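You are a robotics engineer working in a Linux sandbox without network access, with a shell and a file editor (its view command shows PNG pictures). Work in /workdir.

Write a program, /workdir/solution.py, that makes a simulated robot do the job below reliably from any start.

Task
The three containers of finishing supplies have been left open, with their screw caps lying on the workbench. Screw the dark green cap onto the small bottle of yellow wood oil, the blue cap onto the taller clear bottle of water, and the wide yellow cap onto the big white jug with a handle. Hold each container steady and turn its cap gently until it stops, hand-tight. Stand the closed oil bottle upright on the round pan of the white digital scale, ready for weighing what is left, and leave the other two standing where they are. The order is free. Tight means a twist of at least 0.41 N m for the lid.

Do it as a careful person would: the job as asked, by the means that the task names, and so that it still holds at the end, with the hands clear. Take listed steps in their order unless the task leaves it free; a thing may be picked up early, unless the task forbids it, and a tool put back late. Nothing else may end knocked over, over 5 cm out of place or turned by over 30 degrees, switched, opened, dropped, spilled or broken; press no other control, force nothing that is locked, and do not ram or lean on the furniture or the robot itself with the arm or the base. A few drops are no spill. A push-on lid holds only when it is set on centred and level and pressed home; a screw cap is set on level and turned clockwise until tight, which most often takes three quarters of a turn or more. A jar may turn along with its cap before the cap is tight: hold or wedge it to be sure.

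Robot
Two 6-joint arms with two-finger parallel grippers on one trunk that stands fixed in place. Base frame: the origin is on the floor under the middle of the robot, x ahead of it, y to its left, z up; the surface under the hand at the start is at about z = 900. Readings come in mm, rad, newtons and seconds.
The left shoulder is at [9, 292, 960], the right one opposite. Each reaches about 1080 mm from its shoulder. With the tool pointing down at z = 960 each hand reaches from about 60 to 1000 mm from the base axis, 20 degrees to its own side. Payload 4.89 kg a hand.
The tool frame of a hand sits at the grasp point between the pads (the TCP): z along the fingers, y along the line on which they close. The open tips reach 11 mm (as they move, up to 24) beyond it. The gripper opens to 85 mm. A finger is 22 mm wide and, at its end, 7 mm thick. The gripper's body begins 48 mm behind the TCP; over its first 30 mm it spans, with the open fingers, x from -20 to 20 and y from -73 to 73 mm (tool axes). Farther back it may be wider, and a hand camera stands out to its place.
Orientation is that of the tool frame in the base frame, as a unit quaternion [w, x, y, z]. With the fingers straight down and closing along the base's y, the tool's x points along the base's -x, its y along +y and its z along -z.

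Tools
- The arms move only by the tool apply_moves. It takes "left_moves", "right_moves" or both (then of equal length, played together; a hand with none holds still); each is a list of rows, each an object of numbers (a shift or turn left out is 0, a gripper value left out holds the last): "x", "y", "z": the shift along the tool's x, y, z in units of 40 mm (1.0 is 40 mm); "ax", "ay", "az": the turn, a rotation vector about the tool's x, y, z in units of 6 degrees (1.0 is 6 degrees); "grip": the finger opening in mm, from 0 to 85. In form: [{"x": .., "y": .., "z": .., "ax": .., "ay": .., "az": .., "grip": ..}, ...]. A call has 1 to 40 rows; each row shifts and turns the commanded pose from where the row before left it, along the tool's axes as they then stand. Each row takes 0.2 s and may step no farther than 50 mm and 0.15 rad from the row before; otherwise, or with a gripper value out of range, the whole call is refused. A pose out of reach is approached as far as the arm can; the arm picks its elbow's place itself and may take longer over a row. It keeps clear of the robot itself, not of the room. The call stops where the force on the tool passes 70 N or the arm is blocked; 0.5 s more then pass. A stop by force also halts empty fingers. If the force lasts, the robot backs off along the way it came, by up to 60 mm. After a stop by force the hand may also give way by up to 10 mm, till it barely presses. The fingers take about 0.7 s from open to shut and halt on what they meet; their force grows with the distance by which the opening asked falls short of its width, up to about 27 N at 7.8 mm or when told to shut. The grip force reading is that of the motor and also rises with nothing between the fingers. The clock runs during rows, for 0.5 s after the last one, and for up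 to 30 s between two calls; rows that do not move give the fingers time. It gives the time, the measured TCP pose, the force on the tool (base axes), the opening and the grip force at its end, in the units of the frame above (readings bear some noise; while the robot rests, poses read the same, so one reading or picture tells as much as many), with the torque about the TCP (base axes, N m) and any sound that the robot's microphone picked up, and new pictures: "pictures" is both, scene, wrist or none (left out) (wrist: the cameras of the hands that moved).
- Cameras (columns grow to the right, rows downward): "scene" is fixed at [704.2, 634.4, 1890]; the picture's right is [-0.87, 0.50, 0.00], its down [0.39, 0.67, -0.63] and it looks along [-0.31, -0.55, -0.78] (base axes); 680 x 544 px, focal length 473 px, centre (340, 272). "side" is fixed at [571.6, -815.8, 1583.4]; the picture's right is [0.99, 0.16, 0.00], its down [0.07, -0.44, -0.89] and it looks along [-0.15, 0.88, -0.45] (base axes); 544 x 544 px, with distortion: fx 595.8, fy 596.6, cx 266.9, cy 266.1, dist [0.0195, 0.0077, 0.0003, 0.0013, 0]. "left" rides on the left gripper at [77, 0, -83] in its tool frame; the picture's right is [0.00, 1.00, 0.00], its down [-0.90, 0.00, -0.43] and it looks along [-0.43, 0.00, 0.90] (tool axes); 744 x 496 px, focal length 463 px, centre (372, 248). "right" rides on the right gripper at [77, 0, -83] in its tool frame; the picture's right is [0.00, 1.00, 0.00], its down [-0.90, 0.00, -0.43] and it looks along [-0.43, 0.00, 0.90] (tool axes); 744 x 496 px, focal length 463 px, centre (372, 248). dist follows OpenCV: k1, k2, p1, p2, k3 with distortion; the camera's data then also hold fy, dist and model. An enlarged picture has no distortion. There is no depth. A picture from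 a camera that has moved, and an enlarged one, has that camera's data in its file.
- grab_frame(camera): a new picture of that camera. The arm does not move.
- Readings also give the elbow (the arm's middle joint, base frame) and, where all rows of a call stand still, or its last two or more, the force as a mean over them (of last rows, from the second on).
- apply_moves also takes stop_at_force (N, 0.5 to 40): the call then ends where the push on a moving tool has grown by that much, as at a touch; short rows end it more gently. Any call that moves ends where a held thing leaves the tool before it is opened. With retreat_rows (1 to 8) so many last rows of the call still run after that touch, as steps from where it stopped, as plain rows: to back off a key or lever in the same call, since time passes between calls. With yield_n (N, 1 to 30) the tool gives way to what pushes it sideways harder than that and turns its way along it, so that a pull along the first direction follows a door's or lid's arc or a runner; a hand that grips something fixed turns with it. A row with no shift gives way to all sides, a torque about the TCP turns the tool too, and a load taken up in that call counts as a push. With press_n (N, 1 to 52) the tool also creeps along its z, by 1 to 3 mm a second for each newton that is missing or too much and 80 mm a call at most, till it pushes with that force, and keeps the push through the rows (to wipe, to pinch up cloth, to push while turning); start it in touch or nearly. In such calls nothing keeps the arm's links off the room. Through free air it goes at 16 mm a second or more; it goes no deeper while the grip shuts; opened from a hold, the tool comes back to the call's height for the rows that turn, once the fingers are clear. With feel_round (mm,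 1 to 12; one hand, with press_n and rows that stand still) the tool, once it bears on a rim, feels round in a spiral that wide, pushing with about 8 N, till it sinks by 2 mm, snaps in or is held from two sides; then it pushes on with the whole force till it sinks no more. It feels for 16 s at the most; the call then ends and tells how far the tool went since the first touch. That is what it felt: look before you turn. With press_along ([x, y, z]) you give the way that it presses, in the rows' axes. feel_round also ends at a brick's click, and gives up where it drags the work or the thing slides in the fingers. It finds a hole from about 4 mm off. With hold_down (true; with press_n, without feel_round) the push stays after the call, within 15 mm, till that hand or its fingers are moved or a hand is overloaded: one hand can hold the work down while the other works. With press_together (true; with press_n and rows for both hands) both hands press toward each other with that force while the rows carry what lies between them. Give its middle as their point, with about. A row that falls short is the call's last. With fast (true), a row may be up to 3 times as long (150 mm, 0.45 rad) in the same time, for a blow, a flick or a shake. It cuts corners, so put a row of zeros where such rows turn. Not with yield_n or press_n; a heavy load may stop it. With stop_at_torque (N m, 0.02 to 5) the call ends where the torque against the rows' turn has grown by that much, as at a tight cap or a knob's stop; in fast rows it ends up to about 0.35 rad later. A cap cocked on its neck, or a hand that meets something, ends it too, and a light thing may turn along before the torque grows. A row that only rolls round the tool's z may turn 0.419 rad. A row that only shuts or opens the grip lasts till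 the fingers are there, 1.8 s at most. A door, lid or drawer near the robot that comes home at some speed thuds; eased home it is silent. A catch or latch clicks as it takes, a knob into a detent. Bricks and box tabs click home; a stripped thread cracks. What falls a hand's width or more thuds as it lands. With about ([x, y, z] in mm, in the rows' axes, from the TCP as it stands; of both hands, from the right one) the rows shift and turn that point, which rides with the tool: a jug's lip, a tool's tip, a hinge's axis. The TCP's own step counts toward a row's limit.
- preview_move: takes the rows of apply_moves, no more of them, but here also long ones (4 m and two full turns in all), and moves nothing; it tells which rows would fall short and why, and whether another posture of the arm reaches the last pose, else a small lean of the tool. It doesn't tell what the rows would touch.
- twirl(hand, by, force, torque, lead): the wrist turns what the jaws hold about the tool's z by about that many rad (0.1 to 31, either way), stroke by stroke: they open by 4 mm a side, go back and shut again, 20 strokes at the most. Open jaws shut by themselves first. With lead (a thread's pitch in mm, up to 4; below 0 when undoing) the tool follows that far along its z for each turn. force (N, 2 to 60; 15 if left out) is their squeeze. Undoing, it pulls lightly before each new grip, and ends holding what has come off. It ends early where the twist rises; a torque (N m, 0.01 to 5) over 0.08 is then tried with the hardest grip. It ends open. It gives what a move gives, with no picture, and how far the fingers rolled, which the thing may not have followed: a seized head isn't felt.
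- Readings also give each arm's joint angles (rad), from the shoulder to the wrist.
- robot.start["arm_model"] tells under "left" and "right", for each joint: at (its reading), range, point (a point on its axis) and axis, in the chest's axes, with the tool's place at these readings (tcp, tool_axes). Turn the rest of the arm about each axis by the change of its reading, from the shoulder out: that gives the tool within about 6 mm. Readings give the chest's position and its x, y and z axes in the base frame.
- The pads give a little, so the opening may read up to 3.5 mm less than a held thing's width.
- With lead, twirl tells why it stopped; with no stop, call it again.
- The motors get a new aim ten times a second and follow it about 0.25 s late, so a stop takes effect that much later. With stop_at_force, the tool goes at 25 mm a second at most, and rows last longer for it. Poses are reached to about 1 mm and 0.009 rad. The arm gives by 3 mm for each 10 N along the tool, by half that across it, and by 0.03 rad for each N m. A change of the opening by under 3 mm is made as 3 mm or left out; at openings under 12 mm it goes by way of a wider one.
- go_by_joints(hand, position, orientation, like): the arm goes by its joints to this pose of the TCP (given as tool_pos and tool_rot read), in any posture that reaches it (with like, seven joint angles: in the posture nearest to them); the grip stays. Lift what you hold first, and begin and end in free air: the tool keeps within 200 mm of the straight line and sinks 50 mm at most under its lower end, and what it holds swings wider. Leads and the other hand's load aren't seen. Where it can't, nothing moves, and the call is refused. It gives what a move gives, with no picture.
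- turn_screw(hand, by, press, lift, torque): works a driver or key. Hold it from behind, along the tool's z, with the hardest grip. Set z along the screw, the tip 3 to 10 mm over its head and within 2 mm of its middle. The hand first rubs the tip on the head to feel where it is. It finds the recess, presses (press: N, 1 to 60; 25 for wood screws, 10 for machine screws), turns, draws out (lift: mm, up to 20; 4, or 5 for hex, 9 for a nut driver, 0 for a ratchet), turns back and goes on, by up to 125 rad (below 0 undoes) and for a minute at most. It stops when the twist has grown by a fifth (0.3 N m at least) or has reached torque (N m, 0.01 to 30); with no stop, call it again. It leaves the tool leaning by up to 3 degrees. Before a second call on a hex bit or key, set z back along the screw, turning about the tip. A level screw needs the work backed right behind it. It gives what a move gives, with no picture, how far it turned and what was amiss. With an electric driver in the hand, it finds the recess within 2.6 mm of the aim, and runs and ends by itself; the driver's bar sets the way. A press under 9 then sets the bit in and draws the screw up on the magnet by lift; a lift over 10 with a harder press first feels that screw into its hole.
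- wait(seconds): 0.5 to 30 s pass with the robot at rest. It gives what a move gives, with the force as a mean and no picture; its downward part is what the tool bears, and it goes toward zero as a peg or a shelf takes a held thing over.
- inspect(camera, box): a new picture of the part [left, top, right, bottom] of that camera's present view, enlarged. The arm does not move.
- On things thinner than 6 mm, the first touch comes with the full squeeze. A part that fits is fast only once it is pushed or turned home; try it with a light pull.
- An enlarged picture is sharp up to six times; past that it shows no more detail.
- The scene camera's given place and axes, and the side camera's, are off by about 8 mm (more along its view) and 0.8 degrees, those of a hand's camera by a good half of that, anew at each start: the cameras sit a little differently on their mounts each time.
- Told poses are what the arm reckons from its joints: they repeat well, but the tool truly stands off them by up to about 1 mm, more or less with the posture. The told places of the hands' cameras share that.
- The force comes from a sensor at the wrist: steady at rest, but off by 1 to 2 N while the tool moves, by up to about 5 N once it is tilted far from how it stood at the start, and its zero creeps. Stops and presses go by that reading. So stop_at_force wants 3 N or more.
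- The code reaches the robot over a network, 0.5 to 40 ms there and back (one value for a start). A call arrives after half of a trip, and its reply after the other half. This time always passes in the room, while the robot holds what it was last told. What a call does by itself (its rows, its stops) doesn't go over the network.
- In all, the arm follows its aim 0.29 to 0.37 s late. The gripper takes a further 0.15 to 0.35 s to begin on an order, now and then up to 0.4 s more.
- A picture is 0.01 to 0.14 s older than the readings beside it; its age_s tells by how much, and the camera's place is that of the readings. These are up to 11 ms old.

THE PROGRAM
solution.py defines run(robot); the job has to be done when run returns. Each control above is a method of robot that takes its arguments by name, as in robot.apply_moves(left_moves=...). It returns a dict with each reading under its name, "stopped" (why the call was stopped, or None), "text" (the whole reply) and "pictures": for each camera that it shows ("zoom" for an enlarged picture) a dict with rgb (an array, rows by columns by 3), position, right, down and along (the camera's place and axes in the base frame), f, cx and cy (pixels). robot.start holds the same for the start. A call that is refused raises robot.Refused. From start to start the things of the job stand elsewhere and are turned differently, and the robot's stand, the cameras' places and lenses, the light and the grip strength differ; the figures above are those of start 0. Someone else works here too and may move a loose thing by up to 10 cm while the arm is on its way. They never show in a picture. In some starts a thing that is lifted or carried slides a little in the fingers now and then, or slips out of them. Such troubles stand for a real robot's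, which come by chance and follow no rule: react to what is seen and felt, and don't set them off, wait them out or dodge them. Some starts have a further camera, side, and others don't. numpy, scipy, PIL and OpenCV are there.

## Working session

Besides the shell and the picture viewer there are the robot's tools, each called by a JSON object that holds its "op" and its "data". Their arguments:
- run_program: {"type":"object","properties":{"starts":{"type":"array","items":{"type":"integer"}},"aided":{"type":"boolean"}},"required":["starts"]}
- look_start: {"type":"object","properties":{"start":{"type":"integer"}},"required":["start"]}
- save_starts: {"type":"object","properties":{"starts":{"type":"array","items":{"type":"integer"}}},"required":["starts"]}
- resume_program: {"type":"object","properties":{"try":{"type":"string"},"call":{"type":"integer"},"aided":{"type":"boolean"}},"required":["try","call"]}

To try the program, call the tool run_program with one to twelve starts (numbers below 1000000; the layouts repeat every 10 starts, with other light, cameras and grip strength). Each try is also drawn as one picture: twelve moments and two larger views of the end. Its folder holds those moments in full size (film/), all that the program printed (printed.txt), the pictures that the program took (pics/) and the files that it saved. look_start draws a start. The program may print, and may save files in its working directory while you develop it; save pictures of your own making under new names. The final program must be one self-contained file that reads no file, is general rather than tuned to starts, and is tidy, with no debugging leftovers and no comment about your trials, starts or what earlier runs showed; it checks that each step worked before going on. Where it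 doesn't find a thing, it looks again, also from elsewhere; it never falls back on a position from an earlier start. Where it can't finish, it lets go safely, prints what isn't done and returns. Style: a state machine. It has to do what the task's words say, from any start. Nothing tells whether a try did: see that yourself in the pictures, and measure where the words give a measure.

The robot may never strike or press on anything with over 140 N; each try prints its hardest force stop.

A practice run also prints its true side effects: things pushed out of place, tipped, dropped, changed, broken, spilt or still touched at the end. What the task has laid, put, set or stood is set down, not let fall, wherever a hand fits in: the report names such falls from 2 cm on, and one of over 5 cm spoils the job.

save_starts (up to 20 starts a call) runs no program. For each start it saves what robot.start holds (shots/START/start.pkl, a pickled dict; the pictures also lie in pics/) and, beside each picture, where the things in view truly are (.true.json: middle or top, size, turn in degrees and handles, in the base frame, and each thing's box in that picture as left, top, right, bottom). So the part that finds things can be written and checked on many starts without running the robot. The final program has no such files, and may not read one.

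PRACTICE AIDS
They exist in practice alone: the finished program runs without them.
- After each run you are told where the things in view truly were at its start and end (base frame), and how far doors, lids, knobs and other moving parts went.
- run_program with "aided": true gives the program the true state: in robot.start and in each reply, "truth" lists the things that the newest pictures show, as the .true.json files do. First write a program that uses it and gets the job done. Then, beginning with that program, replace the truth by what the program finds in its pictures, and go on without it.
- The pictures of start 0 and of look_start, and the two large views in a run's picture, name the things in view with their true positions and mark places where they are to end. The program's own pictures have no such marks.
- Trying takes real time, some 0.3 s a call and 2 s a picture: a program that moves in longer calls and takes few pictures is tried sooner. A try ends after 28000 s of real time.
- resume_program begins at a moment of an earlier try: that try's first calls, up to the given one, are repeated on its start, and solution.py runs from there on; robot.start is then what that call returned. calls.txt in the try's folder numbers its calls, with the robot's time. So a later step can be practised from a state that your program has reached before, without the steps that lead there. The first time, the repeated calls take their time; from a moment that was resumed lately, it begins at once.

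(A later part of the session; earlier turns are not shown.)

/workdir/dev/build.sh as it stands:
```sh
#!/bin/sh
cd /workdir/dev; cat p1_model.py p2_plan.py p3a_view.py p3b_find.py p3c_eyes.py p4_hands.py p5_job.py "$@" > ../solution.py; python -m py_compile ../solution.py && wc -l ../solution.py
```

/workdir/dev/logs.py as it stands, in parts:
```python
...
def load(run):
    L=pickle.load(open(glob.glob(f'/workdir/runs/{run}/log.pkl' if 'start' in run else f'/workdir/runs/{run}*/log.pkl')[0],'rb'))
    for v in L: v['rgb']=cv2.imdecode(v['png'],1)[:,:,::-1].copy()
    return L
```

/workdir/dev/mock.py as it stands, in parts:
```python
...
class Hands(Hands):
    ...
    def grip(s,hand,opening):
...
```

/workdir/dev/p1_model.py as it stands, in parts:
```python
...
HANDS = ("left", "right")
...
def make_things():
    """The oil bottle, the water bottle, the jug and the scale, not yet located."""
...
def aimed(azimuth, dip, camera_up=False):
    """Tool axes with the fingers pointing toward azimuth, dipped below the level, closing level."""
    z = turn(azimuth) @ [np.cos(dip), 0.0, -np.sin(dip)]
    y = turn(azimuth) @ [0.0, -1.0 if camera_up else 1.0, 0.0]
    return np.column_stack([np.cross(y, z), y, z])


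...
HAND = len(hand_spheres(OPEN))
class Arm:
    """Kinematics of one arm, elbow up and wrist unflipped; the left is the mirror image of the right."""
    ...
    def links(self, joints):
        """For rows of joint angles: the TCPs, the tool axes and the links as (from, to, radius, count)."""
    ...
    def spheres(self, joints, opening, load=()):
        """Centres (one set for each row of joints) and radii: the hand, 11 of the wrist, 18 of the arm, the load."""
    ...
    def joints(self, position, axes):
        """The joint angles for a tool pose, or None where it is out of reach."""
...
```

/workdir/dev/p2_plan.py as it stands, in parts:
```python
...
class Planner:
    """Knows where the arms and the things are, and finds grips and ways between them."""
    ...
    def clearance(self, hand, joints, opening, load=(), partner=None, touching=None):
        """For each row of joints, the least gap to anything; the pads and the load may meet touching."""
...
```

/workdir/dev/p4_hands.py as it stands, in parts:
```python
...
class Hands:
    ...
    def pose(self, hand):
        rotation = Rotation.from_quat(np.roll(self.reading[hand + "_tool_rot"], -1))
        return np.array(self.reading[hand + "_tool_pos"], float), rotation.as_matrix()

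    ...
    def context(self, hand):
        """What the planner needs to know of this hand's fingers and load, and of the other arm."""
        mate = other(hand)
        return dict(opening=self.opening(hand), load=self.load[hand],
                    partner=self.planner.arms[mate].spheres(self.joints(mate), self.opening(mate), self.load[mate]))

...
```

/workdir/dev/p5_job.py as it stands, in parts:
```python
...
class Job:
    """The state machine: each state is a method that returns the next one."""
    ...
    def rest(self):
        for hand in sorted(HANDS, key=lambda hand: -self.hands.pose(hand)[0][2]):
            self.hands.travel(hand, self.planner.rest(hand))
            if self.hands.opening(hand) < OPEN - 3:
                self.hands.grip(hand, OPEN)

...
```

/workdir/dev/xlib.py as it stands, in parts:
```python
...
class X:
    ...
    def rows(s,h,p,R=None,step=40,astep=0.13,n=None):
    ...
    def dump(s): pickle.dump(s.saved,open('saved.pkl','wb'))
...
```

```bash
cd /workdir/runs; sed -n 66,95p 017_start54/trace.txt | cut -c1-420
```

```text
114.3 r move<fetch_cap n4 p[380.3, 269.8, 953.6] q6 -0.084 F[0.3, -0.1, -0.3] T0.0 w52.0/0.0  
116.3 r move<fetch_cap n6 p[380.9, 270.6, 925.3] q6 -0.091 F[-0.6, -0.7, -0.7] T0.02 w52.0/0.1  
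118.4 r grip<fetch_cap n1 p[380.9, 270.7, 925.3] q6 -0.091 F[-0.5, -0.5, -0.6] T0.02 w33.2/40.6  
120.3 r move<fetch_cap n6 p[381.1, 270.8, 1000.5] q6 -0.091 F[-0.7, 0.1, -1.0] T-0.01 w33.2/41.1  
124.3 r travel<_steady_drop n16 p[431.9, 226.1, 1037.1] q6 1.157 F[-0.7, 2.1, -1.2] T-0.26 w33.2/41.3   {'right hand out of reach, approached as far as the arm can': "row 16 (row 16: the arm would meet the robot's body; short by 5.0 mm and 0.052 rad)"}
125.1 r move<travel<_steady_drop n1 p[431.8, 226.4, 1037.0] q6 1.157 F[-0.5, 2.3, -1.1] T-0.28 w33.2/41.1   {'right hand out of reach, approached as far as the arm can': "row 1 (row 1: the arm would meet the robot's body; short by 6.0 mm and 0.052 rad)"}
126.0 r move<travel<_steady_drop n1 p[431.8, 226.3, 1037.1] q6 1.157 F[-0.7, 2.1, -1.0] T-0.25 w33.2/40.6   {'right hand out of reach, approached as far as the arm can': "row 1 (row 1: the arm would meet the robot's body; short by 6.0 mm and 0.052 rad)"}
126.9 r move<travel<_steady_drop n1 p[431.8, 226.3, 1037.1] q6 1.157 F[-0.4, 2.2, -1.2] T-0.27 w33.2/41.0   {'right hand out of reach, approached as far as the arm can': "row 1 (row 1: the arm would meet the robot's body; short by 6.0 mm and 0.052 rad)"}
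127.8 r move<travel<_steady_drop n1 p[431.8, 226.3, 1037.1] q6 1.157 F[-0.6, 2.3, -1.3] T-0.28 w33.2/41.3   {'right hand out of reach, approached as far as the arm can': "row 1 (row 1: the arm would meet the robot's body; short by 6.0 mm and 0.052 rad)"}
130.6 r grip<_steady_drop n1 p[582.7, 240.9, 1044.6] q6 1.559 F[35.8, 23.9, -79.4] T-0.9 w50.4/0.0 stopped in row 1 (right hand): the force on the tool passed its limit at 459 N (the readings are from after the stop); t thud {'the right forearm leant on something, up to 8 N': '', 'heard': 'thud', 'stops so far': '1, the hardest at 459 N', 'stopped in row 1 (right hand)': 'the force on the tool passed its limit at 459
132.8 r _steady_drop n5 p[716.9, 163.8, 1092.7] q6 1.703 F[151.0, 21.1, 17.4] T-6.14 w28.4/0.1 stopped in row 1 (right hand): the force on the tool passed its limit at 276 N (the readings are from after the stop); t  {'the right upper arm leant on something, up to 591 N': '', 'hardest press of base, trunk or arm so far': '581 N', 'stops so far': '2, the hardest at 459 N', 'stopped in row 1 (right hand)': 'the force o
133.3 r grip<recover n1 p[725.3, 128.4, 1104.0] q6 1.604 F[119.0, 0.5, 36.7] T-4.58 w31.6/0.0 stopped in row 1 (right hand): the force on the tool passed its limit at 241 N (the readings are from after the stop); t  {'the right upper arm leant on something, up to 547 N': '', 'hardest press of base, trunk or arm so far': '581 N', 'stops so far': '3, the hardest at 459 N', 'stopped in row 1 (right hand)': 'the force on
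134.5 l travel<recover n1 p[326.0, 330.6, 1351.9] q6 -0.166 F[-1.1, 1.2, 0.5] T-0.01 w85.2/0.1 stopped in row 1 (right hand): the force on the tool passed its limit at 224 N (the readings are from after the stop); t  {'the right upper arm leant on something, up to 528 N': '', 'hardest press of base, trunk or arm so far': '581 N', 'stops so far': '4, the hardest at 459 N', 'stopped in row 1 (right hand)': 'the force o
135.1 r grip<recover n1 p[780.8, 87.6, 1123.2] q6 1.634 F[41.9, 12.0, 26.5] T-2.31 w25.2/0.0 stopped in row 1 (right hand): the force on the tool passed its limit at 109 N (the readings are from after the stop); t  {'hardest press of base, trunk or arm so far': '581 N', 'stops so far': '5, the hardest at 459 N', 'stopped in row 1 (right hand)': 'the force on the tool passed its limit at 109 N (the readings are from a
136.7 l move<travel<rest<recover n1 p[329.3, 329.5, 1350.1] q6 -0.175 F[-1.1, -1.1, 0.8] T-0.01 w85.2/0.1   {'hardest press of base, trunk or arm so far': '581 N', 'stops so far': '5, the hardest at 459 N'}
138.5 r move<travel<rest<recover n20 p[773.1, 87.6, 1179.9] q6 1.688 F[53.1, 13.0, 23.3] T-2.75 w24.4/0.1   {'right hand out of reach, approached as far as the arm can': 'row 4 (row 4: joint 3, 5 at its end (1 is at the shoulder); short by 10.0 mm and 0.017 rad)', 'hardest press of base, trunk or arm so far': '581 N', 'stops so far': '5, the hardest at 459 N'}
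139.9 l move<travel<rest<recover n1 p[329.7, 330.2, 1349.7] q6 -0.161 F[0.2, 0.4, -0.3] T0.0 w85.2/0.1   {'hardest press of base, trunk or arm so far': '581 N', 'stops so far': '5, the hardest at 459 N'}
141.3 r move<travel<rest<recover n20 p[769.5, 84.4, 1208.5] q6 1.789 F[26.6, -21.8, 28.8] T0.17 w24.4/0.0   {'right hand out of reach, approached as far as the arm can': 'row 3 (row 3: joint 3, 5 at its end (1 is at the shoulder); short by 20.0 mm and 0.017 rad)', 'hardest press of base, trunk or arm so far': '581 N', 'stops so far': '5, the hardest at 459 N'}
142.2 l move<travel<rest<recover n1 p[331.3, 330.2, 1350.0] q6 -0.159 F[1.0, 0.9, -0.1] T-0.01 w85.2/0.2   {'hardest press of base, trunk or arm so far': '581 N', 'stops so far': '5, the hardest at 459 N'}
143.3 r move<travel<rest<recover n20 p[769.3, 86.8, 1228.4] q6 1.796 F[41.0, -2.4, -3.6] T-1.44 w24.8/0.0   {'right hand out of reach, approached as far as the arm can': 'row 2 (row 2: joint 3, 5 at its end (1 is at the shoulder); short by 20.0 mm and 0.0 rad)', 'hardest press of base, trunk or arm so far': '581 N', 'stops so far': '5, the hardest at 459 N'}
144.3 l move<travel<rest<recover n1 p[329.7, 329.8, 1349.9] q6 -0.18 F[-0.4, -0.8, 0.8] T-0.01 w85.2/0.0   {'hardest press of base, trunk or arm so far': '581 N', 'stops so far': '5, the hardest at 459 N'}
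145.6 r move<travel<rest<recover n20 p[765.9, 86.1, 1245.1] q6 1.873 F[25.9, -9.4, 17.0] T-0.57 w25.2/0.2   {'right hand out of reach, approached as far as the arm can': 'row 2 (row 2: joint 3, 5 at its end (1 is at the shoulder); short by 20.0 mm and 0.0 rad)', 'hardest press of base, trunk or arm so far': '581 N', 'stops so far': '5, the hardest at 459 N'}
146.5 l move<travel<rest<recover n1 p[330.0, 330.0, 1350.7] q6 -0.18 F[-0.6, -0.3, 0.3] T-0.02 w85.2/0.1   {'hardest press of base, trunk or arm so far': '581 N', 'stops so far': '5, the hardest at 459 N'}
147.4 r move<travel<rest<recover n20 p[764.5, 86.0, 1257.4] q6 1.878 F[17.1, 1.0, 19.2] T-0.94 w26.4/0.0   {'right hand out of reach, approached as far as the arm can': 'row 1 (row 1: joint 3, 5 at its end (1 is at the shoulder); short by 9.0 mm and 0.0 rad)', 'hardest press of base, trunk or arm so far': '581 N', 'stops so far': '5, the hardest at 459 N'}
148.2 l move<travel<rest<recover n1 p[330.3, 330.2, 1349.8] q6 -0.162 F[-0.9, -1.1, 0.2] T0.0 w85.2/0.1   {'hardest press of base, trunk or arm so far': '581 N', 'stops so far': '5, the hardest at 459 N'}
149.1 r move<travel<rest<recover n20 p[763.7, 86.1, 1269.2] q6 1.871 F[30.3, 15.8, 3.1] T-2.36 w26.0/0.0   {'right hand out of reach, approached as far as the arm can': 'row 1 (row 1: joint 3, 5 at its end (1 is at the shoulder); short by 10.0 mm and 0.0 rad)', 'hardest press of base, trunk or arm so far': '581 N', 'stops so far': '5, the hardest at 459 N'}
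150.0 l move<travel<rest<recover n1 p[329.3, 329.2, 1350.5] q6 -0.159 F[-0.2, -0.3, -0.2] T-0.01 w85.2/0.1   {'hardest press of base, trunk or arm so far': '581 N', 'stops so far': '5, the hardest at 459 N'}
150.9 r move<travel<rest<recover n20 p[762.5, 87.0, 1276.8] q6 1.89 F[11.5, 11.8, 8.0] T-1.51 w26.8/0.1   {'right hand out of reach, approached as far as the arm can': 'row 1 (row 1: joint 3, 5 at its end (1 is at the shoulder); short by 10.0 mm and 0.0 rad)', 'hardest press of base, trunk or arm so far': '581 N', 'stops so far': '5, the hardest at 459 N'}
151.8 l move<travel<rest<recover n1 p[330.6, 330.4, 1349.5] q6 -0.176 F[-1.2, -0.5, 0.5] T0.0 w85.2/0.1   {'hardest press of base, trunk or arm so far': '581 N', 'stops so far': '5, the hardest at 459 N'}
152.7 r move<travel<rest<recover n20 p[761.3, 89.6, 1285.1] q6 1.899 F[6.9, 7.5, -1.9] T-1.02 w27.2/0.0   {'right hand out of reach, approached as far as the arm can': 'row 1 (row 1: joint 3, 5 at its end (1 is at the shoulder); short by 10.0 mm and 0.0 rad)', 'hardest press of base, trunk or arm so far': '581 N', 'stops so far': '5, the hardest at 459 N'}
```

```bash
cd /workdir/runs; sed -n 205,222p 017_start51/trace.txt | cut -c1-520
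```

```text
378.3 r move<fetch_cap n4 p[348.7, 101.1, 953.8] q6 0.049 F[0.2, -0.5, 0.8] T0.01 w52.4/0.1  
380.2 r move<fetch_cap n6 p[350.7, 99.4, 925.5] q6 0.045 F[-0.3, 0.8, 0.4] T0.02 w52.4/0.0  
381.1 r move<fetch_cap n1 p[349.8, 99.6, 925.5] q6 0.047 F[0.2, 0.5, 0.3] T0.02 w52.4/0.1  
383.3 r grip<fetch_cap n1 p[349.8, 99.6, 925.5] q6 0.047 F[0.2, 0.6, 0.3] T0.01 w33.2/30.9  
385.2 r move<fetch_cap n6 p[350.0, 100.4, 1000.4] q6 0.049 F[0.1, -0.1, -0.5] T-0.01 w33.2/30.9  
386.4 r travel<_steady_drop n2 p[348.9, 99.7, 1069.6] q6 0.051 F[0.6, 0.1, 0.4] T0.0 w33.2/30.8  
390.7 r travel<_steady_drop n18 p[410.9, 138.8, 1161.4] q6 -1.801 F[0.0, -0.8, 1.0] T0.04 w33.2/30.9  
392.8 r travel<_steady_drop n7 p[510.1, 269.8, 1095.6] q6 -2.335 F[0.2, -0.6, 2.0] T0.05 w33.2/31.0  
393.7 r move<travel<_steady_drop n1 p[509.2, 270.0, 1094.8] q6 -2.334 F[0.1, 0.0, 2.0] T-0.04 w33.2/30.5  
396.7 r grip<_steady_drop n1 p[641.7, 291.4, 1026.5] q6 -1.922 F[60.7, -11.4, -42.1] T2.11 w54.0/0.1 stopped in row 1 (right hand): the force on the tool passed its limit at 291 N (the readings are from after the stop); t thud {'the right forearm leant on something, up to 11 N': '', 'heard': 'thud', 'stops so far': '1, the hardest at 291 N', 'stopped in row 1 (right hand)': 'the force on the tool passed its limit at 291 N (the readings are from after the stop); the commanded pose is now the measured one'}
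397.5 r _steady_drop n5 p[658.8, 295.7, 1025.8] q6 -2.012 F[21.0, -4.7, -9.6] T0.81 w54.4/0.1 stopped in row 1 (right hand): the force on the tool passed its limit at 325 N (the readings are from after the stop); t  {'the right forearm leant on something, up to 57 N': '', 'stops so far': '2, the hardest at 325 N', 'stopped in row 1 (right hand)': 'the force on the tool passed its limit at 325 N (the readings are from after the stop); the commanded pose is now the measured one'}
398.8 r grip<recover n1 p[675.7, 294.3, 1020.7] q6 -2.012 F[0.6, 0.2, 1.3] T-0.1 w0.0/24.2   {'stops so far': '2, the hardest at 325 N'}
399.7 l move<travel<rest<recover n1 p[328.9, 329.6, 1350.7] q6 -0.168 F[-0.4, 0.1, -0.1] T-0.02 w85.2/0.0   {'stops so far': '2, the hardest at 325 N'}
402.1 r travel<rest<recover n8 p[716.2, 193.9, 1254.4] q6 -1.618 F[0.6, 0.1, 2.4] T-0.12 w0.0/24.0   {'stops so far': '2, the hardest at 325 N'}
408.0 r travel<rest<recover n26 p[331.4, -329.9, 1351.7] q6 -0.168 F[-0.1, -0.2, 0.8] T0.0 w0.0/23.6   {'stops so far': '2, the hardest at 325 N'}
408.9 r move<travel<rest<recover n1 p[330.2, -330.4, 1350.1] q6 -0.161 F[0.1, -0.6, 0.8] T0.01 w0.0/24.0   {'stops so far': '2, the hardest at 325 N'}
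410.8 r grip<rest<recover n1 p[330.2, -330.4, 1350.1] q6 -0.161 F[0.1, -0.6, 0.9] T0.01 w85.2/0.0   {'stops so far': '2, the hardest at 325 N'}
411.8 r move<travel<look_over<choose n1 p[330.2, -330.4, 1350.2] q6 -0.169 F[0.0, -0.4, 0.7] T0.01 w85.2/0.2   {'stops so far': '2, the hardest at 325 N'}
```

View /workdir/runs/017_start54/film.png

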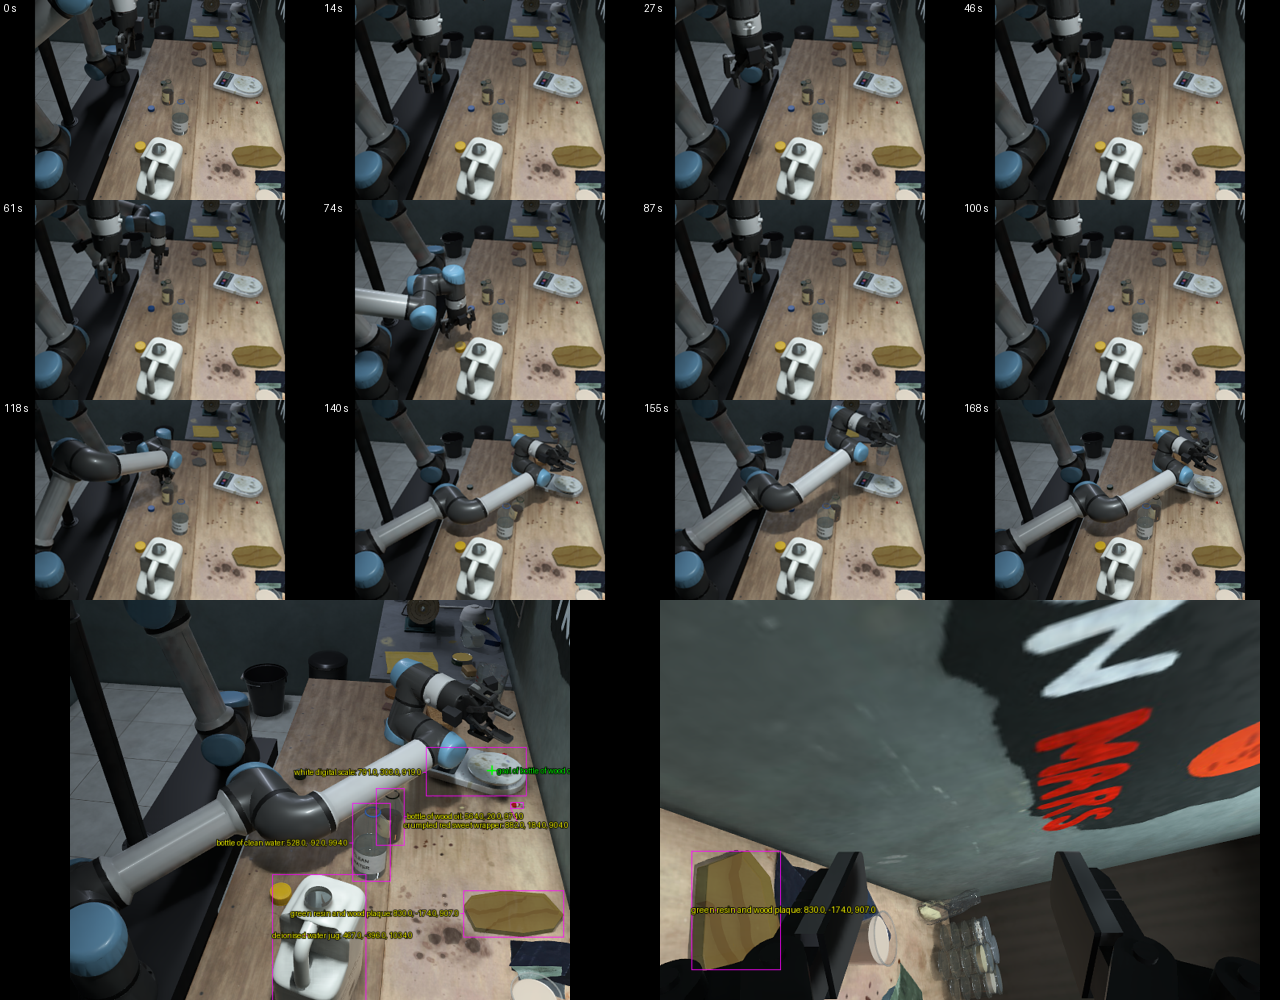

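```bash
cd /workdir/runs; grep -n "" 017_start54/calls.txt | sed -n 88,100p | cut -c1-400; echo; sed -n 75p 017_start54/trace.txt | cut -c400-1500; echo;  sed -n 214p 017_start51/trace.txt | cut -c300-1500; echo; grep -l "robot's body" */trace.txt; grep -c "robot's body" */trace.txt | grep -v ":0"
```

```text
88:88 118.4 s apply_moves
89:89 120.3 s apply_moves
90:90 124.3 s apply_moves
91:91 125.1 s apply_moves
92:92 126.0 s apply_moves
93:93 126.9 s apply_moves
94:94 127.8 s apply_moves
95:95 130.6 s apply_moves
96:96 132.8 s apply_moves
97:97 133.3 s apply_moves
98:98 134.5 s apply_moves
99:99 135.1 s apply_moves
100:100 136.7 s apply_moves

ssed its limit at 459 N (the readings are from after the stop); the commanded pose is now the measured one'}

, 'stops so far': '1, the hardest at 291 N', 'stopped in row 1 (right hand)': 'the force on the tool passed its limit at 291 N (the readings are from after the stop); the commanded pose is now the measured one'}

017_start51/trace.txt
017_start54/trace.txt
017_start51/trace.txt:3
017_start54/trace.txt:5
```

```bash
cd /workdir/runs; grep -h -o "[a-z]* hand out of reach[^}]*" 01[4-7]*/trace.txt | sed 's/[0-9.]\+/N/g' | sort | uniq -c | sort -rn | head; grep -h -o "{'[^']*'" */trace.txt | sed 's/[0-9.]\+/N/g' | sort | uniq -c | sort -rn | head -20; cat /workdir/dev/logs.py; cat /workdir/dev/mock.py | head -120
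```

```text
     11 right hand out of reach, approached as far as the arm can': 'row N (row N: joint N, N at its end (N is at the shoulder); short by N mm and N rad)', 'hardest press of base, trunk or arm so far': 'N N', 'stops so far': 'N, the hardest at N N'
      5 right hand out of reach, approached as far as the arm can': "row N (row N: the arm would meet the robot's body; short by N mm and N rad)"
      2 right hand out of reach, approached as far as the arm can': 'row N (row N: joint N at its end (N is at the shoulder); short by N mm and N rad)', 'hardest press of base, trunk or arm so far': 'N N', 'stops so far': 'N, the hardest at N N'
      2 right hand out of reach, approached as far as the arm can': "row N (row N: the arm would meet the robot's body; short by N mm and N rad)", 'stops so far': 'N, the hardest at N N'
      1 right hand out of reach, approached as far as the arm can': 'row N (row N: joint N, N at its end (N is at the shoulder); short by N mm and N rad)', 'the right forearm leant on something, up to N N': '', 'hardest press of base, trunk or arm so far': 'N N', 'stops so far': 'N, the hardest at N N', 'stopped in row N (right hand)': 'the force on the tool passed its limit at N N (the readings are from after the stop); the commanded pose is now the measured one'
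      1 left hand out of reach, approached as far as the arm can': "row N (row N: the arm would meet the robot's body; short by N mm and N rad)", 'stops so far': 'N, the hardest at N N'
    425 {'stops so far'
    125 {'stopped in row N (right hand)'
    110 {'stopped in row N (left hand)'
     46 {'the right tool went since the first touch'
     21 {'right hand out of reach, approached as far as the arm can'
     17 {'the left tool went since the first touch'
     16 {'hardest press of base, trunk or arm so far'
     10 {'heard'
      4 {'the right forearm leant on something, up to N N'
      3 {'the right upper arm leant on something, up to N N'
      1 {'left hand out of reach, approached as far as the arm can'
import pickle,glob,cv2,numpy as np
def load(run):
    L=pickle.load(open(glob.glob(f'/workdir/runs/{run}/log.pkl' if 'start' in run else f'/workdir/runs/{run}*/log.pkl')[0],'rb'))
    for v in L: v['rgb']=cv2.imdecode(v['png'],1)[:,:,::-1].copy()
    return L
"""Kinematic stand-in for the robot: tests the job's planning on layouts with moved things."""
import os,pickle,time,sys,copy,io,contextlib
exec(''.join(open(f).read() for f in 'p1_model.py p2_plan.py p3a_view.py p3b_find.py p3c_eyes.py p4_hands.py p5_job.py'.split()))
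src=open('tplan.py').read(); exec(src[src.index('L={'):src.index('start=pickle')]); exec(src[src.index('def desc'):src.index("if __name__")])
START=pickle.load(open('../shots/0/start.pkl','rb'))
class Mock:
    class Refused(Exception): pass
    def __init__(s,layout,seed,moves):
        s.rng=np.random.default_rng(seed); s.start=dict(START); s.r=dict(START); s.calls=s.rows=s.pics=0; s.least=(99,''); s.notes=[]
        oil,water,jug,scale=make_things(); o,w,j,d=layout; d=np.array(d,float)
        oil.xy=np.array(o,float);water.xy=np.array(w,float);jug.xy=np.array(j[:2],float);jug.yaw=np.radians(j[2])
        scale.xy=d+[781,292]; oil.cap.xy=d+[330,270];water.cap.xy=d+[300,50];jug.cap.xy=d+[300,-200]; s.d=d
        s.T={t.name:t for t in (oil,water,jug,scale,oil.cap,water.cap,jug.cap)}; s.P=Planner(START,list(s.T.values()),scale)
        s.pose={h:(np.array(START[h+'_tool_pos']),Rotation.from_quat(np.roll(START[h+'_tool_rot'],-1)).as_matrix()) for h in HANDS}
        s.q={h:s.P.arms[h].joints(*s.pose[h]) for h in HANDS}
        s.tomove=list(s.rng.choice([n for n in s.T if n!='scale'],moves,replace=False)); s.job=None
    def shove(s,t):
        others=[x for x in s.T.values() if x is not t]
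        for _ in range(200):
            a=s.rng.uniform(0,7); xy=t.xy+s.rng.uniform(40,100)*np.array([np.cos(a),np.sin(a)]); new=replace(t,xy=xy,yaw=t.yaw+s.rng.uniform(-.3,.3)*(t.name=='jug'))
            ring=np.array([new.spot(u,v,10) for u in (-85,0,85) for v in (-59,0,59)]) if t.name=='jug' else new.at(10)+t.radius*spokes(12)
            if s.P.gaps(ring,0,s.P.blocks(others)).min()<15 or ring[:,0].min()<200+s.d[0] or ring[:,0].max()>720+s.d[0] or ring[:,1].min()<-495+s.d[1]: continue
            if min(s.P.gaps(*s.P.arms[h].spheres(s.q[h],85),s.P.blocks([new])).min() for h in HANDS)<20: continue
            t.xy,t.yaw=new.xy,new.yaw; s.notes.append(f'moved {t.name} to {xy.round()} {np.degrees(t.yaw):.0f}'); return
    def apply_moves(s,left_moves=None,right_moves=None,**o):
        h='left' if left_moves else 'right'; s.calls+=1; stopped=None; job=s.job
        for row in left_moves or right_moves:
            s.rows+=1; d=40*np.array([row.get(k,0) for k in 'xyz']); a=np.radians(6*np.array([row.get(k,0) for k in ('ax','ay','az')]))
            if np.linalg.norm(d)>50 or np.linalg.norm(a)>0.15 and not (abs(a[2])<0.419 and np.linalg.norm(a[:2])+np.linalg.norm(d)==0): raise s.Refused('row too long')
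            p,R=s.pose[h]; new=(p+R@d,R@Rotation.from_rotvec(a).as_matrix())
            lo,hi=Arm.LOW,Arm.HIGH; Arm.LOW,Arm.HIGH=lo-.06,hi+.06; q=s.P.arms[h].joints(*new); Arm.LOW,Arm.HIGH=lo,hi
            if q is None: stopped='out of reach'; break
            s.pose[h],s.q[h]=new,q
            if 'grip' in row: s.r[h+'_grip_width']=row['grip']
            c=job.container
            for n in list(s.tomove):
                t=s.T[n]
                if c is not None and n in (c.name,c.cap.name) and t.xy is not None and job.hold is None and np.linalg.norm(new[0]-t.at(t.height))<s.rng.uniform(100,300): s.tomove.remove(n); s.shove(t)
            near=[t for t in s.T.values() if t.xy is not None and c is not None and t.name in (c.name,c.cap.name)]
            near=min(near,key=lambda t:np.linalg.norm(t.at(t.height/2)-new[0]),default=None)
            if job.hold is not None and c is job.oil and c.twist>0 and job.hold.hand==h: near=s.T['oil bottle']
            room=s.P.clearance(h,q,s.r[h+'_grip_width'],partner=s.P.arms[other(h)].spheres(s.q[other(h)],s.r[other(h)+'_grip_width']),touching=near)[0]
            if room<s.least[0]: s.least=(room,[f.f_code.co_name for f in frames()][2:6])
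        s.r.update({h+'_tool_pos':s.pose[h][0].copy(),h+'_tool_rot':np.roll(Rotation.from_matrix(s.pose[h][1]).as_quat(),1),h+'_joint angles':np.insert(s.q[h],2,0),'stopped':stopped})
        if o.get('hold_down'): s.r[h+'_wrist_force']=[0,0,22]
        elif 'grip' not in row: s.r[h+'_wrist_force']=[0,0,0]
        return dict(s.r)
def frames():
    f=sys._getframe(2)
    while f: yield f; f=f.f_back
class Eyes:
    def __init__(s,hands): s.h=hands; s.m=hands.robot
    def view(s,hand): s.m.pics+=1; return hand,s.h.pose(hand)
    def calibrate(s,*a): pass
    def confirm(s,thing,view): return None
    def locate_lying(s,thing,view): return s.locate(thing,view,True)
    def locate(s,thing,view,lying=False):
        if (getattr(s.m.T[thing.name],'lie',0)==ON_SIDE)!=lying: return None
        t=s.m.T[thing.name]; pose=view[1]
        if t.xy is None or abs(t.foot-thing.foot)>1: return None
        ray=t.at(thing.mark().height)-pose[0]-pose[1]@CAMERA; r,d,z=ray@pose[1]@CAMERA_AXES; m=thing.mark().radius*.7
        if z<0 or (abs(r)+m)/z>.8 or (m-d)/z>.53 or (d+m)/z>(.53 if (abs(r)+m)/z<.32 else .22) or np.hypot(*ray[:2])/-ray[2]>(1.1 if z>200 else 1.7): return None
        line=np.linspace(t.at(thing.mark().height),pose[0]+pose[1]@CAMERA,30)
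        if s.m.P.gaps(line,0,s.m.P.blocks([x for x in s.m.T.values() if x is not t and x.name!='scale'])).min()<0: return None
        return t.xy+s.m.rng.normal(0,.4,2),(t.yaw+s.m.rng.normal(0,.02)) if t.name=='jug' else thing.yaw+wrapped(2*(t.yaw-thing.yaw))/2 if lying else thing.yaw
class Hands(Hands):
    def lower(s,hand,distance): s.toward(hand,raised(s.pose(hand),-distance+{25:20,22:10,15:1,30:14}.get(distance,11))); return True
    def grip(s,hand,opening):
        job=s.robot.job; names=[f.f_code.co_name for f in frames()]; T=s.robot.T
        if opening==0 and 'take_hold' in names: opening=job.hold.closed
        elif opening==0 and 'ready_hold' not in names:
            c=T[job.container.cap.name]; opening=2*c.radius
            if 'fetch_cap' in names: s.robot.axis=s.pose(hand)[1].T@turn(c.yaw)@[np.sin(c.lie*np.pi/2),0,np.cos(c.lie*np.pi/2)]; c.xy=None
        elif 'put_cap_down' in names and job.cap_held:
            c=T[job.container.cap.name]; p,R=s.pose(hand); c.xy=(p+R@np.array(s.load[hand][0][:3]))[:2]; a=R@s.robot.axis
            c.lie=int(round(np.arccos(np.clip(a[2],-1,1))/(np.pi/2))); c.yaw=np.arctan2(a[1],a[0]); s.robot.notes.append('cap put at %s lie %d'%(c.xy.round(),c.lie))
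        elif 'set_down' in names: T['oil bottle'].xy,T['oil bottle'].foot=T['scale'].xy,937
        return super().grip(hand,opening)
def hollowness(view,cap): return float(MOCK[0].T[cap.name].lie==TOP_DOWN)
MOCK=[0]; FALL=int(os.environ.get('FALL',0))
class Job(Job):
    def tighten(s):
        h,p=s.capping.hand,s.capping; s.robot.notes.append(f"{s.container.name[:3]}:{h[0]}{abs(np.degrees(p.first_roll-p.last_roll)):.0f} {desc(p.hold)}")
        s.hands.move(h,s.over_neck()); n=12; s.hands.play(h,[{'az':abs(np.degrees(p.last_roll-p.first_roll))/6/n}]*n); s.container.twist=.6; return s.let_go
    def set_down(s):
        s.robot.notes.append('carry '+desc(s.hold)); return super().set_down()
def trial(layout,seed,moves):
    m=Mock(L[layout],seed,moves); m.job=job=Job(m); MOCK[0]=m
    if FALL:
        c=job.containers[seed%3].cap; c.fallen=True; t=m.T[c.name]; t.xy=m.T[m.rng.choice(['oil bottle','water bottle','jug'])].xy; m.shove(t); m.shove(t); t.lie=int(m.rng.integers(1,3)); t.yaw=m.rng.uniform(0,7); m.notes.append(f'moved: fell, lie {t.lie}')
    t=time.process_time(); out=io.StringIO()
    with contextlib.redirect_stdout(out): job.run()
    return not job.not_done(),m,time.process_time()-t,[l for l in out.getvalue().splitlines() if l.startswith('Setback')]
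def one(a):
    ok,m,t,sb=trial(*a); short={}
    for l in sb: short[l[11:]]=short.get(l[11:],0)+1
    return ok,m.least[0],len(sb),f"{a} {'ok' if ok else 'FAIL'} cpu {t:.0f} calls {m.calls} rows {m.rows} pics {m.pics} least {m.least[0]:.0f} {m.least[1] if m.least[0]<0 else ''} {short or ''}",m.notes
if __name__=='__main__':
    from multiprocessing import Pool
    moves,n0,n1=map(int,sys.argv[1:4]); R=[]
    with Pool(2) as pool:
        for ok,least,n,line,notes in pool.imap(one,[(i%10,i,moves) for i in range(n0,n1)]):
            R.append(ok)
            if len(sys.argv)>4 or not ok or least<-3 or n>2: print(line); print('      ',' | '.join(notes if len(sys.argv)>4 else [x for x in notes if x[:5] in('moved','cap p')]),flush=True)
    print(sum(R),'of',len(R))
```

```bash
cd /workdir/dev; cat > sc1.py <<'E'
import pickle
exec(''.join(open(f).read() for f in 'p1_model.py p2_plan.py'.split()))
START=pickle.load(open('../shots/0/start.pkl','rb'))
oil,water,jug,scale=make_things(); P=Planner(START,[oil,water,jug,scale],scale)
np.set_printoptions(precision=2,suppress=True,linewidth=200)
for clock,pos,hand in ((120.3,(430,224,1042),'right'),(385.2,(510,270,1095),'right')):
    rng=np.random.default_rng(int(clock*1000))
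    for _ in range(500):
        rng.integers(500); z=900+rng.uniform(90,200); az=rng.uniform(-3.1,3.1); dip=np.radians(rng.uniform(-15,35)); up=rng.random()<0.5
        if abs(z-pos[2])<0.51:
            q=P.arms[hand].joints(np.array(pos,float),aimed(az,dip,up))
            if q is not None:
                c,r=P.arms[hand].spheres(q,70); c=c[0]
                G=np.linalg.norm(c[:HAND,None]-c[None,HAND:HAND+29],axis=2)-r[:HAND,None]-r[HAND:HAND+29]
                print(_,np.degrees([az,dip]),up,q,G.min(axis=0).round(0),G.argmin(axis=0)); break
E
python sc1.py; cd ../runs;  sed -n 402,404p 017_start51/trace.txt | cut -c1-250; sed -n 536,540p 017_start51/trace.txt | cut -c1-250
```

```text
23 [-14.47  21.31] False [1.17 0.69 1.4  2.45 2.74 1.18] [ 40.   8. -23. -55.  72.  44.  23.   3.  19.  23.  31. 348. 305. 261. 217. 174. 130.  87.  44. 375. 380. 390. 399. 549. 516. 486. 460. 438. 418.] [49 49 49 49 49 49 49 25 25 49 49 25 25 25 25 25 25 25 25 25 25 49 49 25 25 25 25 25 49]
28 [-10.32  18.78] True [ 1.1   0.82  1.12  2.65  2.7  -2.33] [ 40.   8. -23. -55.  72.  44.  23.   9.  24.  24.  32. 344. 300. 257. 213. 170. 128.  86.  46. 370. 376. 382. 392. 615. 574. 535. 496. 459. 424.] [49 49 49 49 49 49 49 37 49 49 49 37 37 37 37 37 37 37 37 37 37 49 49 37 37 37 49 49 49]
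758.4 r travel<ready_hold<steady_container<_steady_drop n8 p[354.3, -237.4, 1264.6] q6 0.581 F[0.4, 0.3, 1.1] T-0.09 w85.2/0.0   {'stops so far': '2, the hardest at 325 N'}
762.1 r travel<ready_hold<steady_container<_steady_drop n15 p[435.7, 91.9, 1117.7] q6 0.916 F[0.6, 0.1, 2.0] T-0.07 w85.2/0.0   {'right hand out of reach, approached as far as the arm can': "row 15 (row 15: the arm would meet the robot's body; short 
763.0 r travel<ready_hold<steady_container<_steady_drop n2 p[435.5, 91.8, 1115.3] q6 0.918 F[0.6, 0.1, 1.7] T-0.06 w85.2/0.1   {'right hand out of reach, approached as far as the arm can': "row 1 (row 1: the arm would meet the robot's body; short by 
996.5 l travel<_steady_drop n13 p[395.3, -186.7, 1195.0] q6 1.749 F[-0.7, 0.8, -2.0] T-0.1 w47.2/30.3   {'stops so far': '2, the hardest at 325 N'}
998.8 l travel<_steady_drop n8 p[447.5, -20.9, 1220.5] q6 0.817 F[-0.7, 1.1, -1.4] T-0.14 w47.2/30.8   {'stops so far': '2, the hardest at 325 N'}
1001.5 l travel<_steady_drop n11 p[517.7, 244.1, 1149.2] q6 1.131 F[-1.9, 1.2, -1.8] T-0.29 w47.2/30.5   {'left hand out of reach, approached as far as the arm can': "row 10 (row 10: the arm would meet the robot's body; short by 20.0 mm and 0.052 rad
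1002.4 l grip<recover n1 p[517.7, 244.0, 1149.2] q6 1.131 F[-2.3, 0.9, -2.1] T-0.3 w47.2/30.5   {'stops so far': '2, the hardest at 325 N'}
1003.3 r move<travel<recover n1 p[329.8, -330.0, 1350.3] q6 -0.166 F[-0.4, 0.3, 0.4] T0.0 w85.2/0.1   {'stops so far': '2, the hardest at 325 N'}
```

```bash
cd /workdir/dev; cat > probe.py <<'E'

import pickle
def run(robot):
    job = Job(robot); P, H = job.planner, job.hands
    job.rest(); rng = np.random.default_rng(1); out = []
    for hand in HANDS:
      arm = P.arms[hand]
      for opening in (85, 35):
        H.grip(hand, opening)
        for k in range(220 if hand == 'right' else 60):
            while True:
                q = rng.uniform(Arm.LOW, Arm.HIGH)
                if k % 2: q[4] = rng.choice([0.33, 2.8])
                qs = np.linspace(H.joints(hand), q, 41)[1:]
                ok = P.clearance(hand, qs, opening, partner=H.context(hand)['partner']) >= 0
                n = 40 if ok.all() else int(np.argmin(ok))
                if n >= 25: break
            qs = qs[:n]; rows, (position, axes) = [], H.pose(hand)
            for p, a in zip(*arm.links(qs)[:2]):
                rows.append(dict(zip(("x", "y", "z", "ax", "ay", "az"), map(float, [*(axes.T @ (p - position) / 40), *(Rotation.from_matrix(axes.T @ a).as_rotvec(degrees=True) / 6)]))))
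                position, axes = p, a
            try:
                r = robot.preview_move(**{hand + '_moves': rows}); text = r['text']
            except robot.Refused as e:
                text = 'REFUSED ' + str(e)
            out.append((hand, opening, qs, text))
            if k < 2: print(text[:600])
      H.grip(hand, 85)
    pickle.dump(out, open('probe.pkl', 'wb'))
E
./build.sh probe.py
```

```text
1633 ../solution.py
```

{"op": "run_program", "data": {"starts": [0]}}

```text
start 0: the program ran to its end; ended at 25 s after 570 calls; force stops 0; side effects: none; picture: runs/018_start0/film.png
truly, at the start (base frame, mm): bottle of wood oil middle [439.0, 78.0, 974.0], turned 128.0 degrees; bottle of clean water middle [426.0, -52.0, 994.0], turned -126.0 degrees; deionised water jug middle [477.0, -200.0, 1034.0], turned 176.0 degrees; scale pan top [781.0, 292.0, 937.0], turned -90.0 degrees; lid middle [300.0, -200.0, 911.0], turned -90.0 degrees; lid middle [330.0, 270.0, 908.0], turned -90.0 degrees; lid middle [300.0, 50.0, 908.0], turned -90.0 degrees
truly, at the end (base frame, mm): bottle of wood oil middle [439.0, 78.0, 974.0], turned 128.0 degrees; bottle of clean water middle [426.0, -52.0, 994.0], turned -126.0 degrees; deionised water jug middle [477.0, -200.0, 1034.0], turned 176.0 degrees; scale pan top [781.0, 292.0, 937.0], turned -90.0 degrees; lid middle [330.0, 270.0, 908.0], turned -90.0 degrees
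every row is in reach
every row is in reach
every row is in reach
every row is in reach
every row is in reach
every row is in reach
every row is in reach
every row is in reach
```

```bash
cd /workdir/dev; cat > sc2.py <<'E'
import pickle,re,collections
exec(''.join(open(f).read() for f in 'p1_model.py p2_plan.py'.split()))
START=pickle.load(open('../shots/0/start.pkl','rb'))
oil,water,jug,scale=make_things(); P=Planner(START,[oil,water,jug,scale],scale)
np.set_printoptions(precision=2,suppress=True,linewidth=200)
out=pickle.load(open('../runs/018_start0/probe.pkl','rb'))
print(collections.Counter(re.sub(r'[\d.]+','N',t)[:150] for *_,t in out).most_common(8))
for hand,op,qs,t in out:
    if 'every row' in t: continue
    m=re.search(r'row (\d+)',t); q=qs[int(m.group(1))-1]
    c,r=P.arms[hand].spheres(q,op); c=c[0]
    G=np.linalg.norm(c[:HAND,None]-c[None,HAND:HAND+29],axis=2)-r[:HAND,None]-r[HAND:HAND+29]
    print(hand[0],op,m.group(1),len(qs),q,G.min(axis=0)[7:11].round(0),G[:,11:].min().round(),P.clearance(hand,q,op).round(), re.sub(r'[\d.]+','',t)[-0:][:0], 'body' in t)
E
python sc2.py | head -90
```

```text
[('every row is in reach', 494), ('right hand would fall short: row N (row N: the arm would meet the other arm; short by N mm and N rad; no clear posture reaches the last pose from here', 7), ("right hand would fall short: row N, N, N (row N: the arm would meet the robot's body; short by N mm and N rad; no clear posture reaches the last pose ", 6), ('right hand would fall short: row N, N (row N: the arm would meet the other arm; short by N mm and N rad; no clear posture reaches the last pose from h', 5), ("right hand would fall short: row N, N, N, N, N (row N: the arm would meet the robot's body; short by N mm and N rad; no clear posture reaches the last", 4),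 ("right hand would fall short: row N, N (row N: the arm would meet the robot's body; short by N mm and N rad; no clear posture reaches the last pose fro", 4), ("right hand would fall short: row N, N, N, N (row N: the arm would meet the robot's body; short by N mm and N rad; no clear posture reaches the last po", 4), ("left hand would fall short: row N, N (row N: the arm would meet the robot's body; short by N mm and N rad; no clear posture reaches the last pose from", 3)]
l 85 28 30 [ 0.78 -0.34  1.95  0.3   2.43  1.42] [42. 37. 33. 37.] 5.0 [5.]  True
l 85 30 35 [0.75 0.72 1.06 0.35 2.49 1.31] [30. 34. 31. 36.] 10.0 [10.]  True
l 85 34 40 [ 0.82  0.24  0.61  1.59  2.62 -1.87] [14. 23. 27. 33.] 44.0 [44.]  True
l 85 37 40 [ 0.37 -0.25  2.24  1.14  2.65  0.67] [13. 27. 26. 33.] 45.0 [45.]  True
l 85 39 40 [ 0.04  1.2   0.36  0.67  2.77 -1.37] [19. 22. 22. 31.] 16.0 [16.]  True
l 85 29 30 [0.9  0.32 1.98 2.07 0.67 1.07] [155. 130. 105.  82.] 172.0 [13.]  False
l 85 35 37 [ 0.56  0.22  1.56  0.25  2.65 -1.17] [ 6. 21. 26. 33.] 6.0 [6.]  True
l 85 35 40 [-0.05  0.74  0.6   0.74  2.65  1.25] [10. 20. 26. 33.] 16.0 [16.]  True
l 35 38 38 [-0.11 -0.05  2.5   4.23  2.72 -2.57] [24. 24. 24. 31.] 7.0 [7.]  True
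l 35 24 25 [0.65 0.06 1.02 0.06 2.31 0.84] [56. 44. 38. 40.] 8.0 [8.]  True
l 35 27 28 [0.27 0.44 1.87 0.   2.31 0.64] [56. 44. 38. 40.] 11.0 [11.]  True
l 35 36 40 [-0.27 -0.5   1.52  0.43  2.68  1.27] [20. 25. 25. 32.] 16.0 [16.]  True
l 35 35 35 [ 1.14  0.01  1.92  3.41  0.81 -1.57] [150. 125. 101.  80.] 156.0 [44.]  False
l 35 37 40 [0.79 0.67 0.85 2.21 2.71 0.85] [17. 24. 24. 32.] 57.0 [57.]  True
l 35 37 37 [1.4  0.08 2.05 2.45 2.71 0.97] [16. 24. 24. 32.] 56.0 [5.]  True
r 85 40 40 [ 1.04  0.33  1.92  4.27  0.33 -0.57] [164. 137. 111.  87.] 146.0 [74.]  False
r 85 35 40 [ 1.08  0.16  2.17  2.81  2.65 -1.66] [19. 26. 26. 33.] 60.0 [60.]  True
r 85 32 40 [-0.18 -0.55  1.72  2.19  2.55  0.71] [18. 31. 29. 34.] 59.0 [41.]  True
r 85 35 36 [ 1.07  1.    0.61  0.47  1.14 -1.7 ] [134. 111.  91.  73.] 127.0 [23.]  False
r 85 29 31 [1.05 0.3  1.77 1.29 0.67 2.02] [155. 130. 105.  82.] 167.0 [35.]  False
r 85 34 34 [ 0.92  0.88  1.13 -0.24  0.52  1.45] [160. 134. 108.  85.] 144.0 [6.]  False
r 85 33 33 [ 0.25  0.51  1.67 -0.32  1.74 -2.24] [97. 79. 65. 56.] 0.0 [0.]  True
r 85 34 38 [-0.2  -0.53  2.43  3.13  2.62  1.42] [19. 26. 27. 33.] 57.0 [40.]  True
r 85 31 32 [ 0.46 -0.1   2.16  0.45  1.66  1.72] [102.  84.  69.  58.] 8.0 [8.]  True
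r 85 32 39 [ 1.12  0.22  1.31  2.32  2.55 -1.95] [19. 27. 29. 34.] 60.0 [60.]  True
r 85 30 30 [ 1.1   0.55  0.68  0.02  0.64 -1.82] [156. 130. 106.  83.] 145.0 [57.]  False
r 85 36 40 [ 0.64 -0.39  1.99  2.72  2.68 -1.5 ] [23. 25. 25. 32.] 53.0 [53.]  True
r 85 39 40 [ 0.4  -0.4   1.61  1.39  2.77 -1.48] [13. 21. 22. 31.] 37.0 [37.]  True
r 85 36 40 [ 0.29 -0.3   1.81  2.4   2.68  0.52] [17. 25. 25. 32.] 55.0 [55.]  True
r 85 35 39 [ 0.32 -0.18  2.51  3.55  2.65 -2.04] [ 7. 20. 26. 33.] 34.0 [34.]  True
r 85 34 40 [ 0.64  0.06  0.63  3.36  2.62 -2.17] [10. 22. 27. 33.] 39.0 [35.]  True
r 85 36 38 [-0.26 -0.08  2.34  0.9   1.19 -1.06] [132. 109.  89.  72.] 63.0 [13.]  True
r 85 27 28 [-0.01  0.13  1.85  0.26  2.4   1.33] [42. 39. 35. 38.] 4.0 [4.]  True
r 85 37 39 [1.1  0.37 2.22 3.64 1.24 0.93] [129. 107.  87.  70.] 135.0 [30.]  False
r 85 30 31 [ 1.08  0.62  1.54  2.87  0.64 -1.88] [156. 130. 106.  83.] 168.0 [64.]  False
r 85 34 40 [ 0.53  0.15  1.47  1.48  2.62 -2.  ] [11. 22. 27. 33.] 41.0 [41.]  True
r 85 38 39 [ 0.77  0.68  1.56  3.77  2.74 -1.55] [13. 22. 23. 31.] 11.0 [11.]  True
r 85 37 40 [-0.25  0.23  1.93  0.56  2.71 -1.48] [20. 24. 24. 32.] 11.0 [11.]  True
r 85 33 34 [ 1.09 -0.44  2.25  0.27  2.43 -1.69] [44. 37. 33. 37.] 4.0 [4.]  True
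r 85 34 37 [ 0.81  0.63  0.64  1.86  2.62 -1.83] [16. 24. 27. 33.] 50.0 [50.]  True
r 35 33 40 [-0.13 -0.41  2.29  1.01  1.7  -1.75] [99. 81. 67. 57.] 60.0 [59.]  True
r 35 34 40 [ 0.63  0.13  1.63  0.38  2.62 -1.97] [25. 28. 27. 33.] 17.0 [17.]  True
r 35 37 40 [-0.14  0.66  1.27  2.38  2.71 -2.1 ] [15. 24. 24. 32.] 56.0 [56.]  True
r 35 36 38 [1.13 0.92 0.68 0.55 1.47 2.3 ] [115.  95.  77.  64.] 109.0 [42.]  False
r 35 38 40 [ 0.24  0.91  1.09  2.41  2.74 -1.65] [20. 23. 23. 31.] 61.0 [44.]  True
r 35 30 38 [0.95 0.45 1.12 0.29 2.49 1.03] [36. 34. 31. 36.] 20.0 [20.]  True
r 35 40 40 [ 0.07  0.43  1.24  3.44  2.8  -1.82] [10. 21. 22. 30.] 35.0 [35.]  True
r 35 40 40 [0.98 0.51 0.6  1.08 2.8  0.72] [16. 21. 22. 30.] 43.0 [43.]  True
r 35 32 33 [ 1.08  0.84  0.91  0.17  0.98 -1.07] [143. 119.  96.  77.] 106.0 [49.]  False
r 35 30 38 [ 0.48 -0.06  2.25  0.19  2.42 -2.16] [44. 38. 34. 37.] 14.0 [14.]  True
r 35 38 40 [ 0.61  0.41  1.83  2.8   2.74 -2.15] [13. 23. 23. 31.] 49.0 [49.]  True
r 35 37 40 [-0.33 -0.16  0.93  2.63  2.71  0.95] [16. 24. 24. 32.] 54.0 [24.]  True
r 35 37 40 [ 1.28  0.08  1.59  2.13  2.71 -2.17] [16. 24. 24. 32.] 56.0 [27.]  True
r 35 39 39 [1.01 1.24 0.34 0.59 0.36 0.58] [163. 137. 111.  86.] 166.0 [12.]  False
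r 35 38 40 [ 1.34 -0.55  2.44  0.55  0.99  1.03] [142. 118.  96.  76.] 34.0 [23.]  True
r 35 38 40 [ 0.5  -0.11  1.62  2.44  2.74  1.53] [21. 23. 23. 31.] 62.0 [62.]  True
r 35 37 40 [ 0.03  0.7   1.08  2.18  2.71 -2.3 ] [17. 24. 24. 32.] 58.0 [58.]  True
r 35 33 34 [1.06 0.63 1.05 0.71 0.91 1.8 ] [146. 121.  99.  78.] 146.0 [65.]  False
r 35 37 37 [ 0.35  0.11  1.33  4.28  2.71 -2.52] [23. 24. 24. 32.] 5.0 [5.]  True
r 35 40 40 [ 0.91  1.04  0.81  3.87  2.8  -2.42] [16. 21. 22. 30.] 16.0 [16.]  True
r 35 40 40 [ 1.06  0.26  0.88  0.33  0.33 -2.74] [164. 137. 111.  87.] 162.0 [28.]  False
r 35 40 40 [ 1.23  0.56  1.22  1.85  1.58 -0.71] [99. 87. 72. 61.] 119.0 [52.]  False
r 35 39 40 [ 1.47 -0.27  1.25  3.18  2.77  1.1 ] [11. 22. 22. 31.] 41.0 [7.]  True
r 35 38 40 [ 0.33  0.33  2.04  2.75  2.74 -1.66] [20. 23. 23. 31.] 59.0 [59.]  True
r 35 32 33 [ 1.07  0.74  0.99  1.29  1.19 -1.26] [132. 109.  89.  71.] 144.0 [30.]  False
r 35 40 40 [ 1.39 -0.04  2.02  3.41  1.6  -0.05] [107.  87.  72.  60.] 121.0 [11.]  False
```

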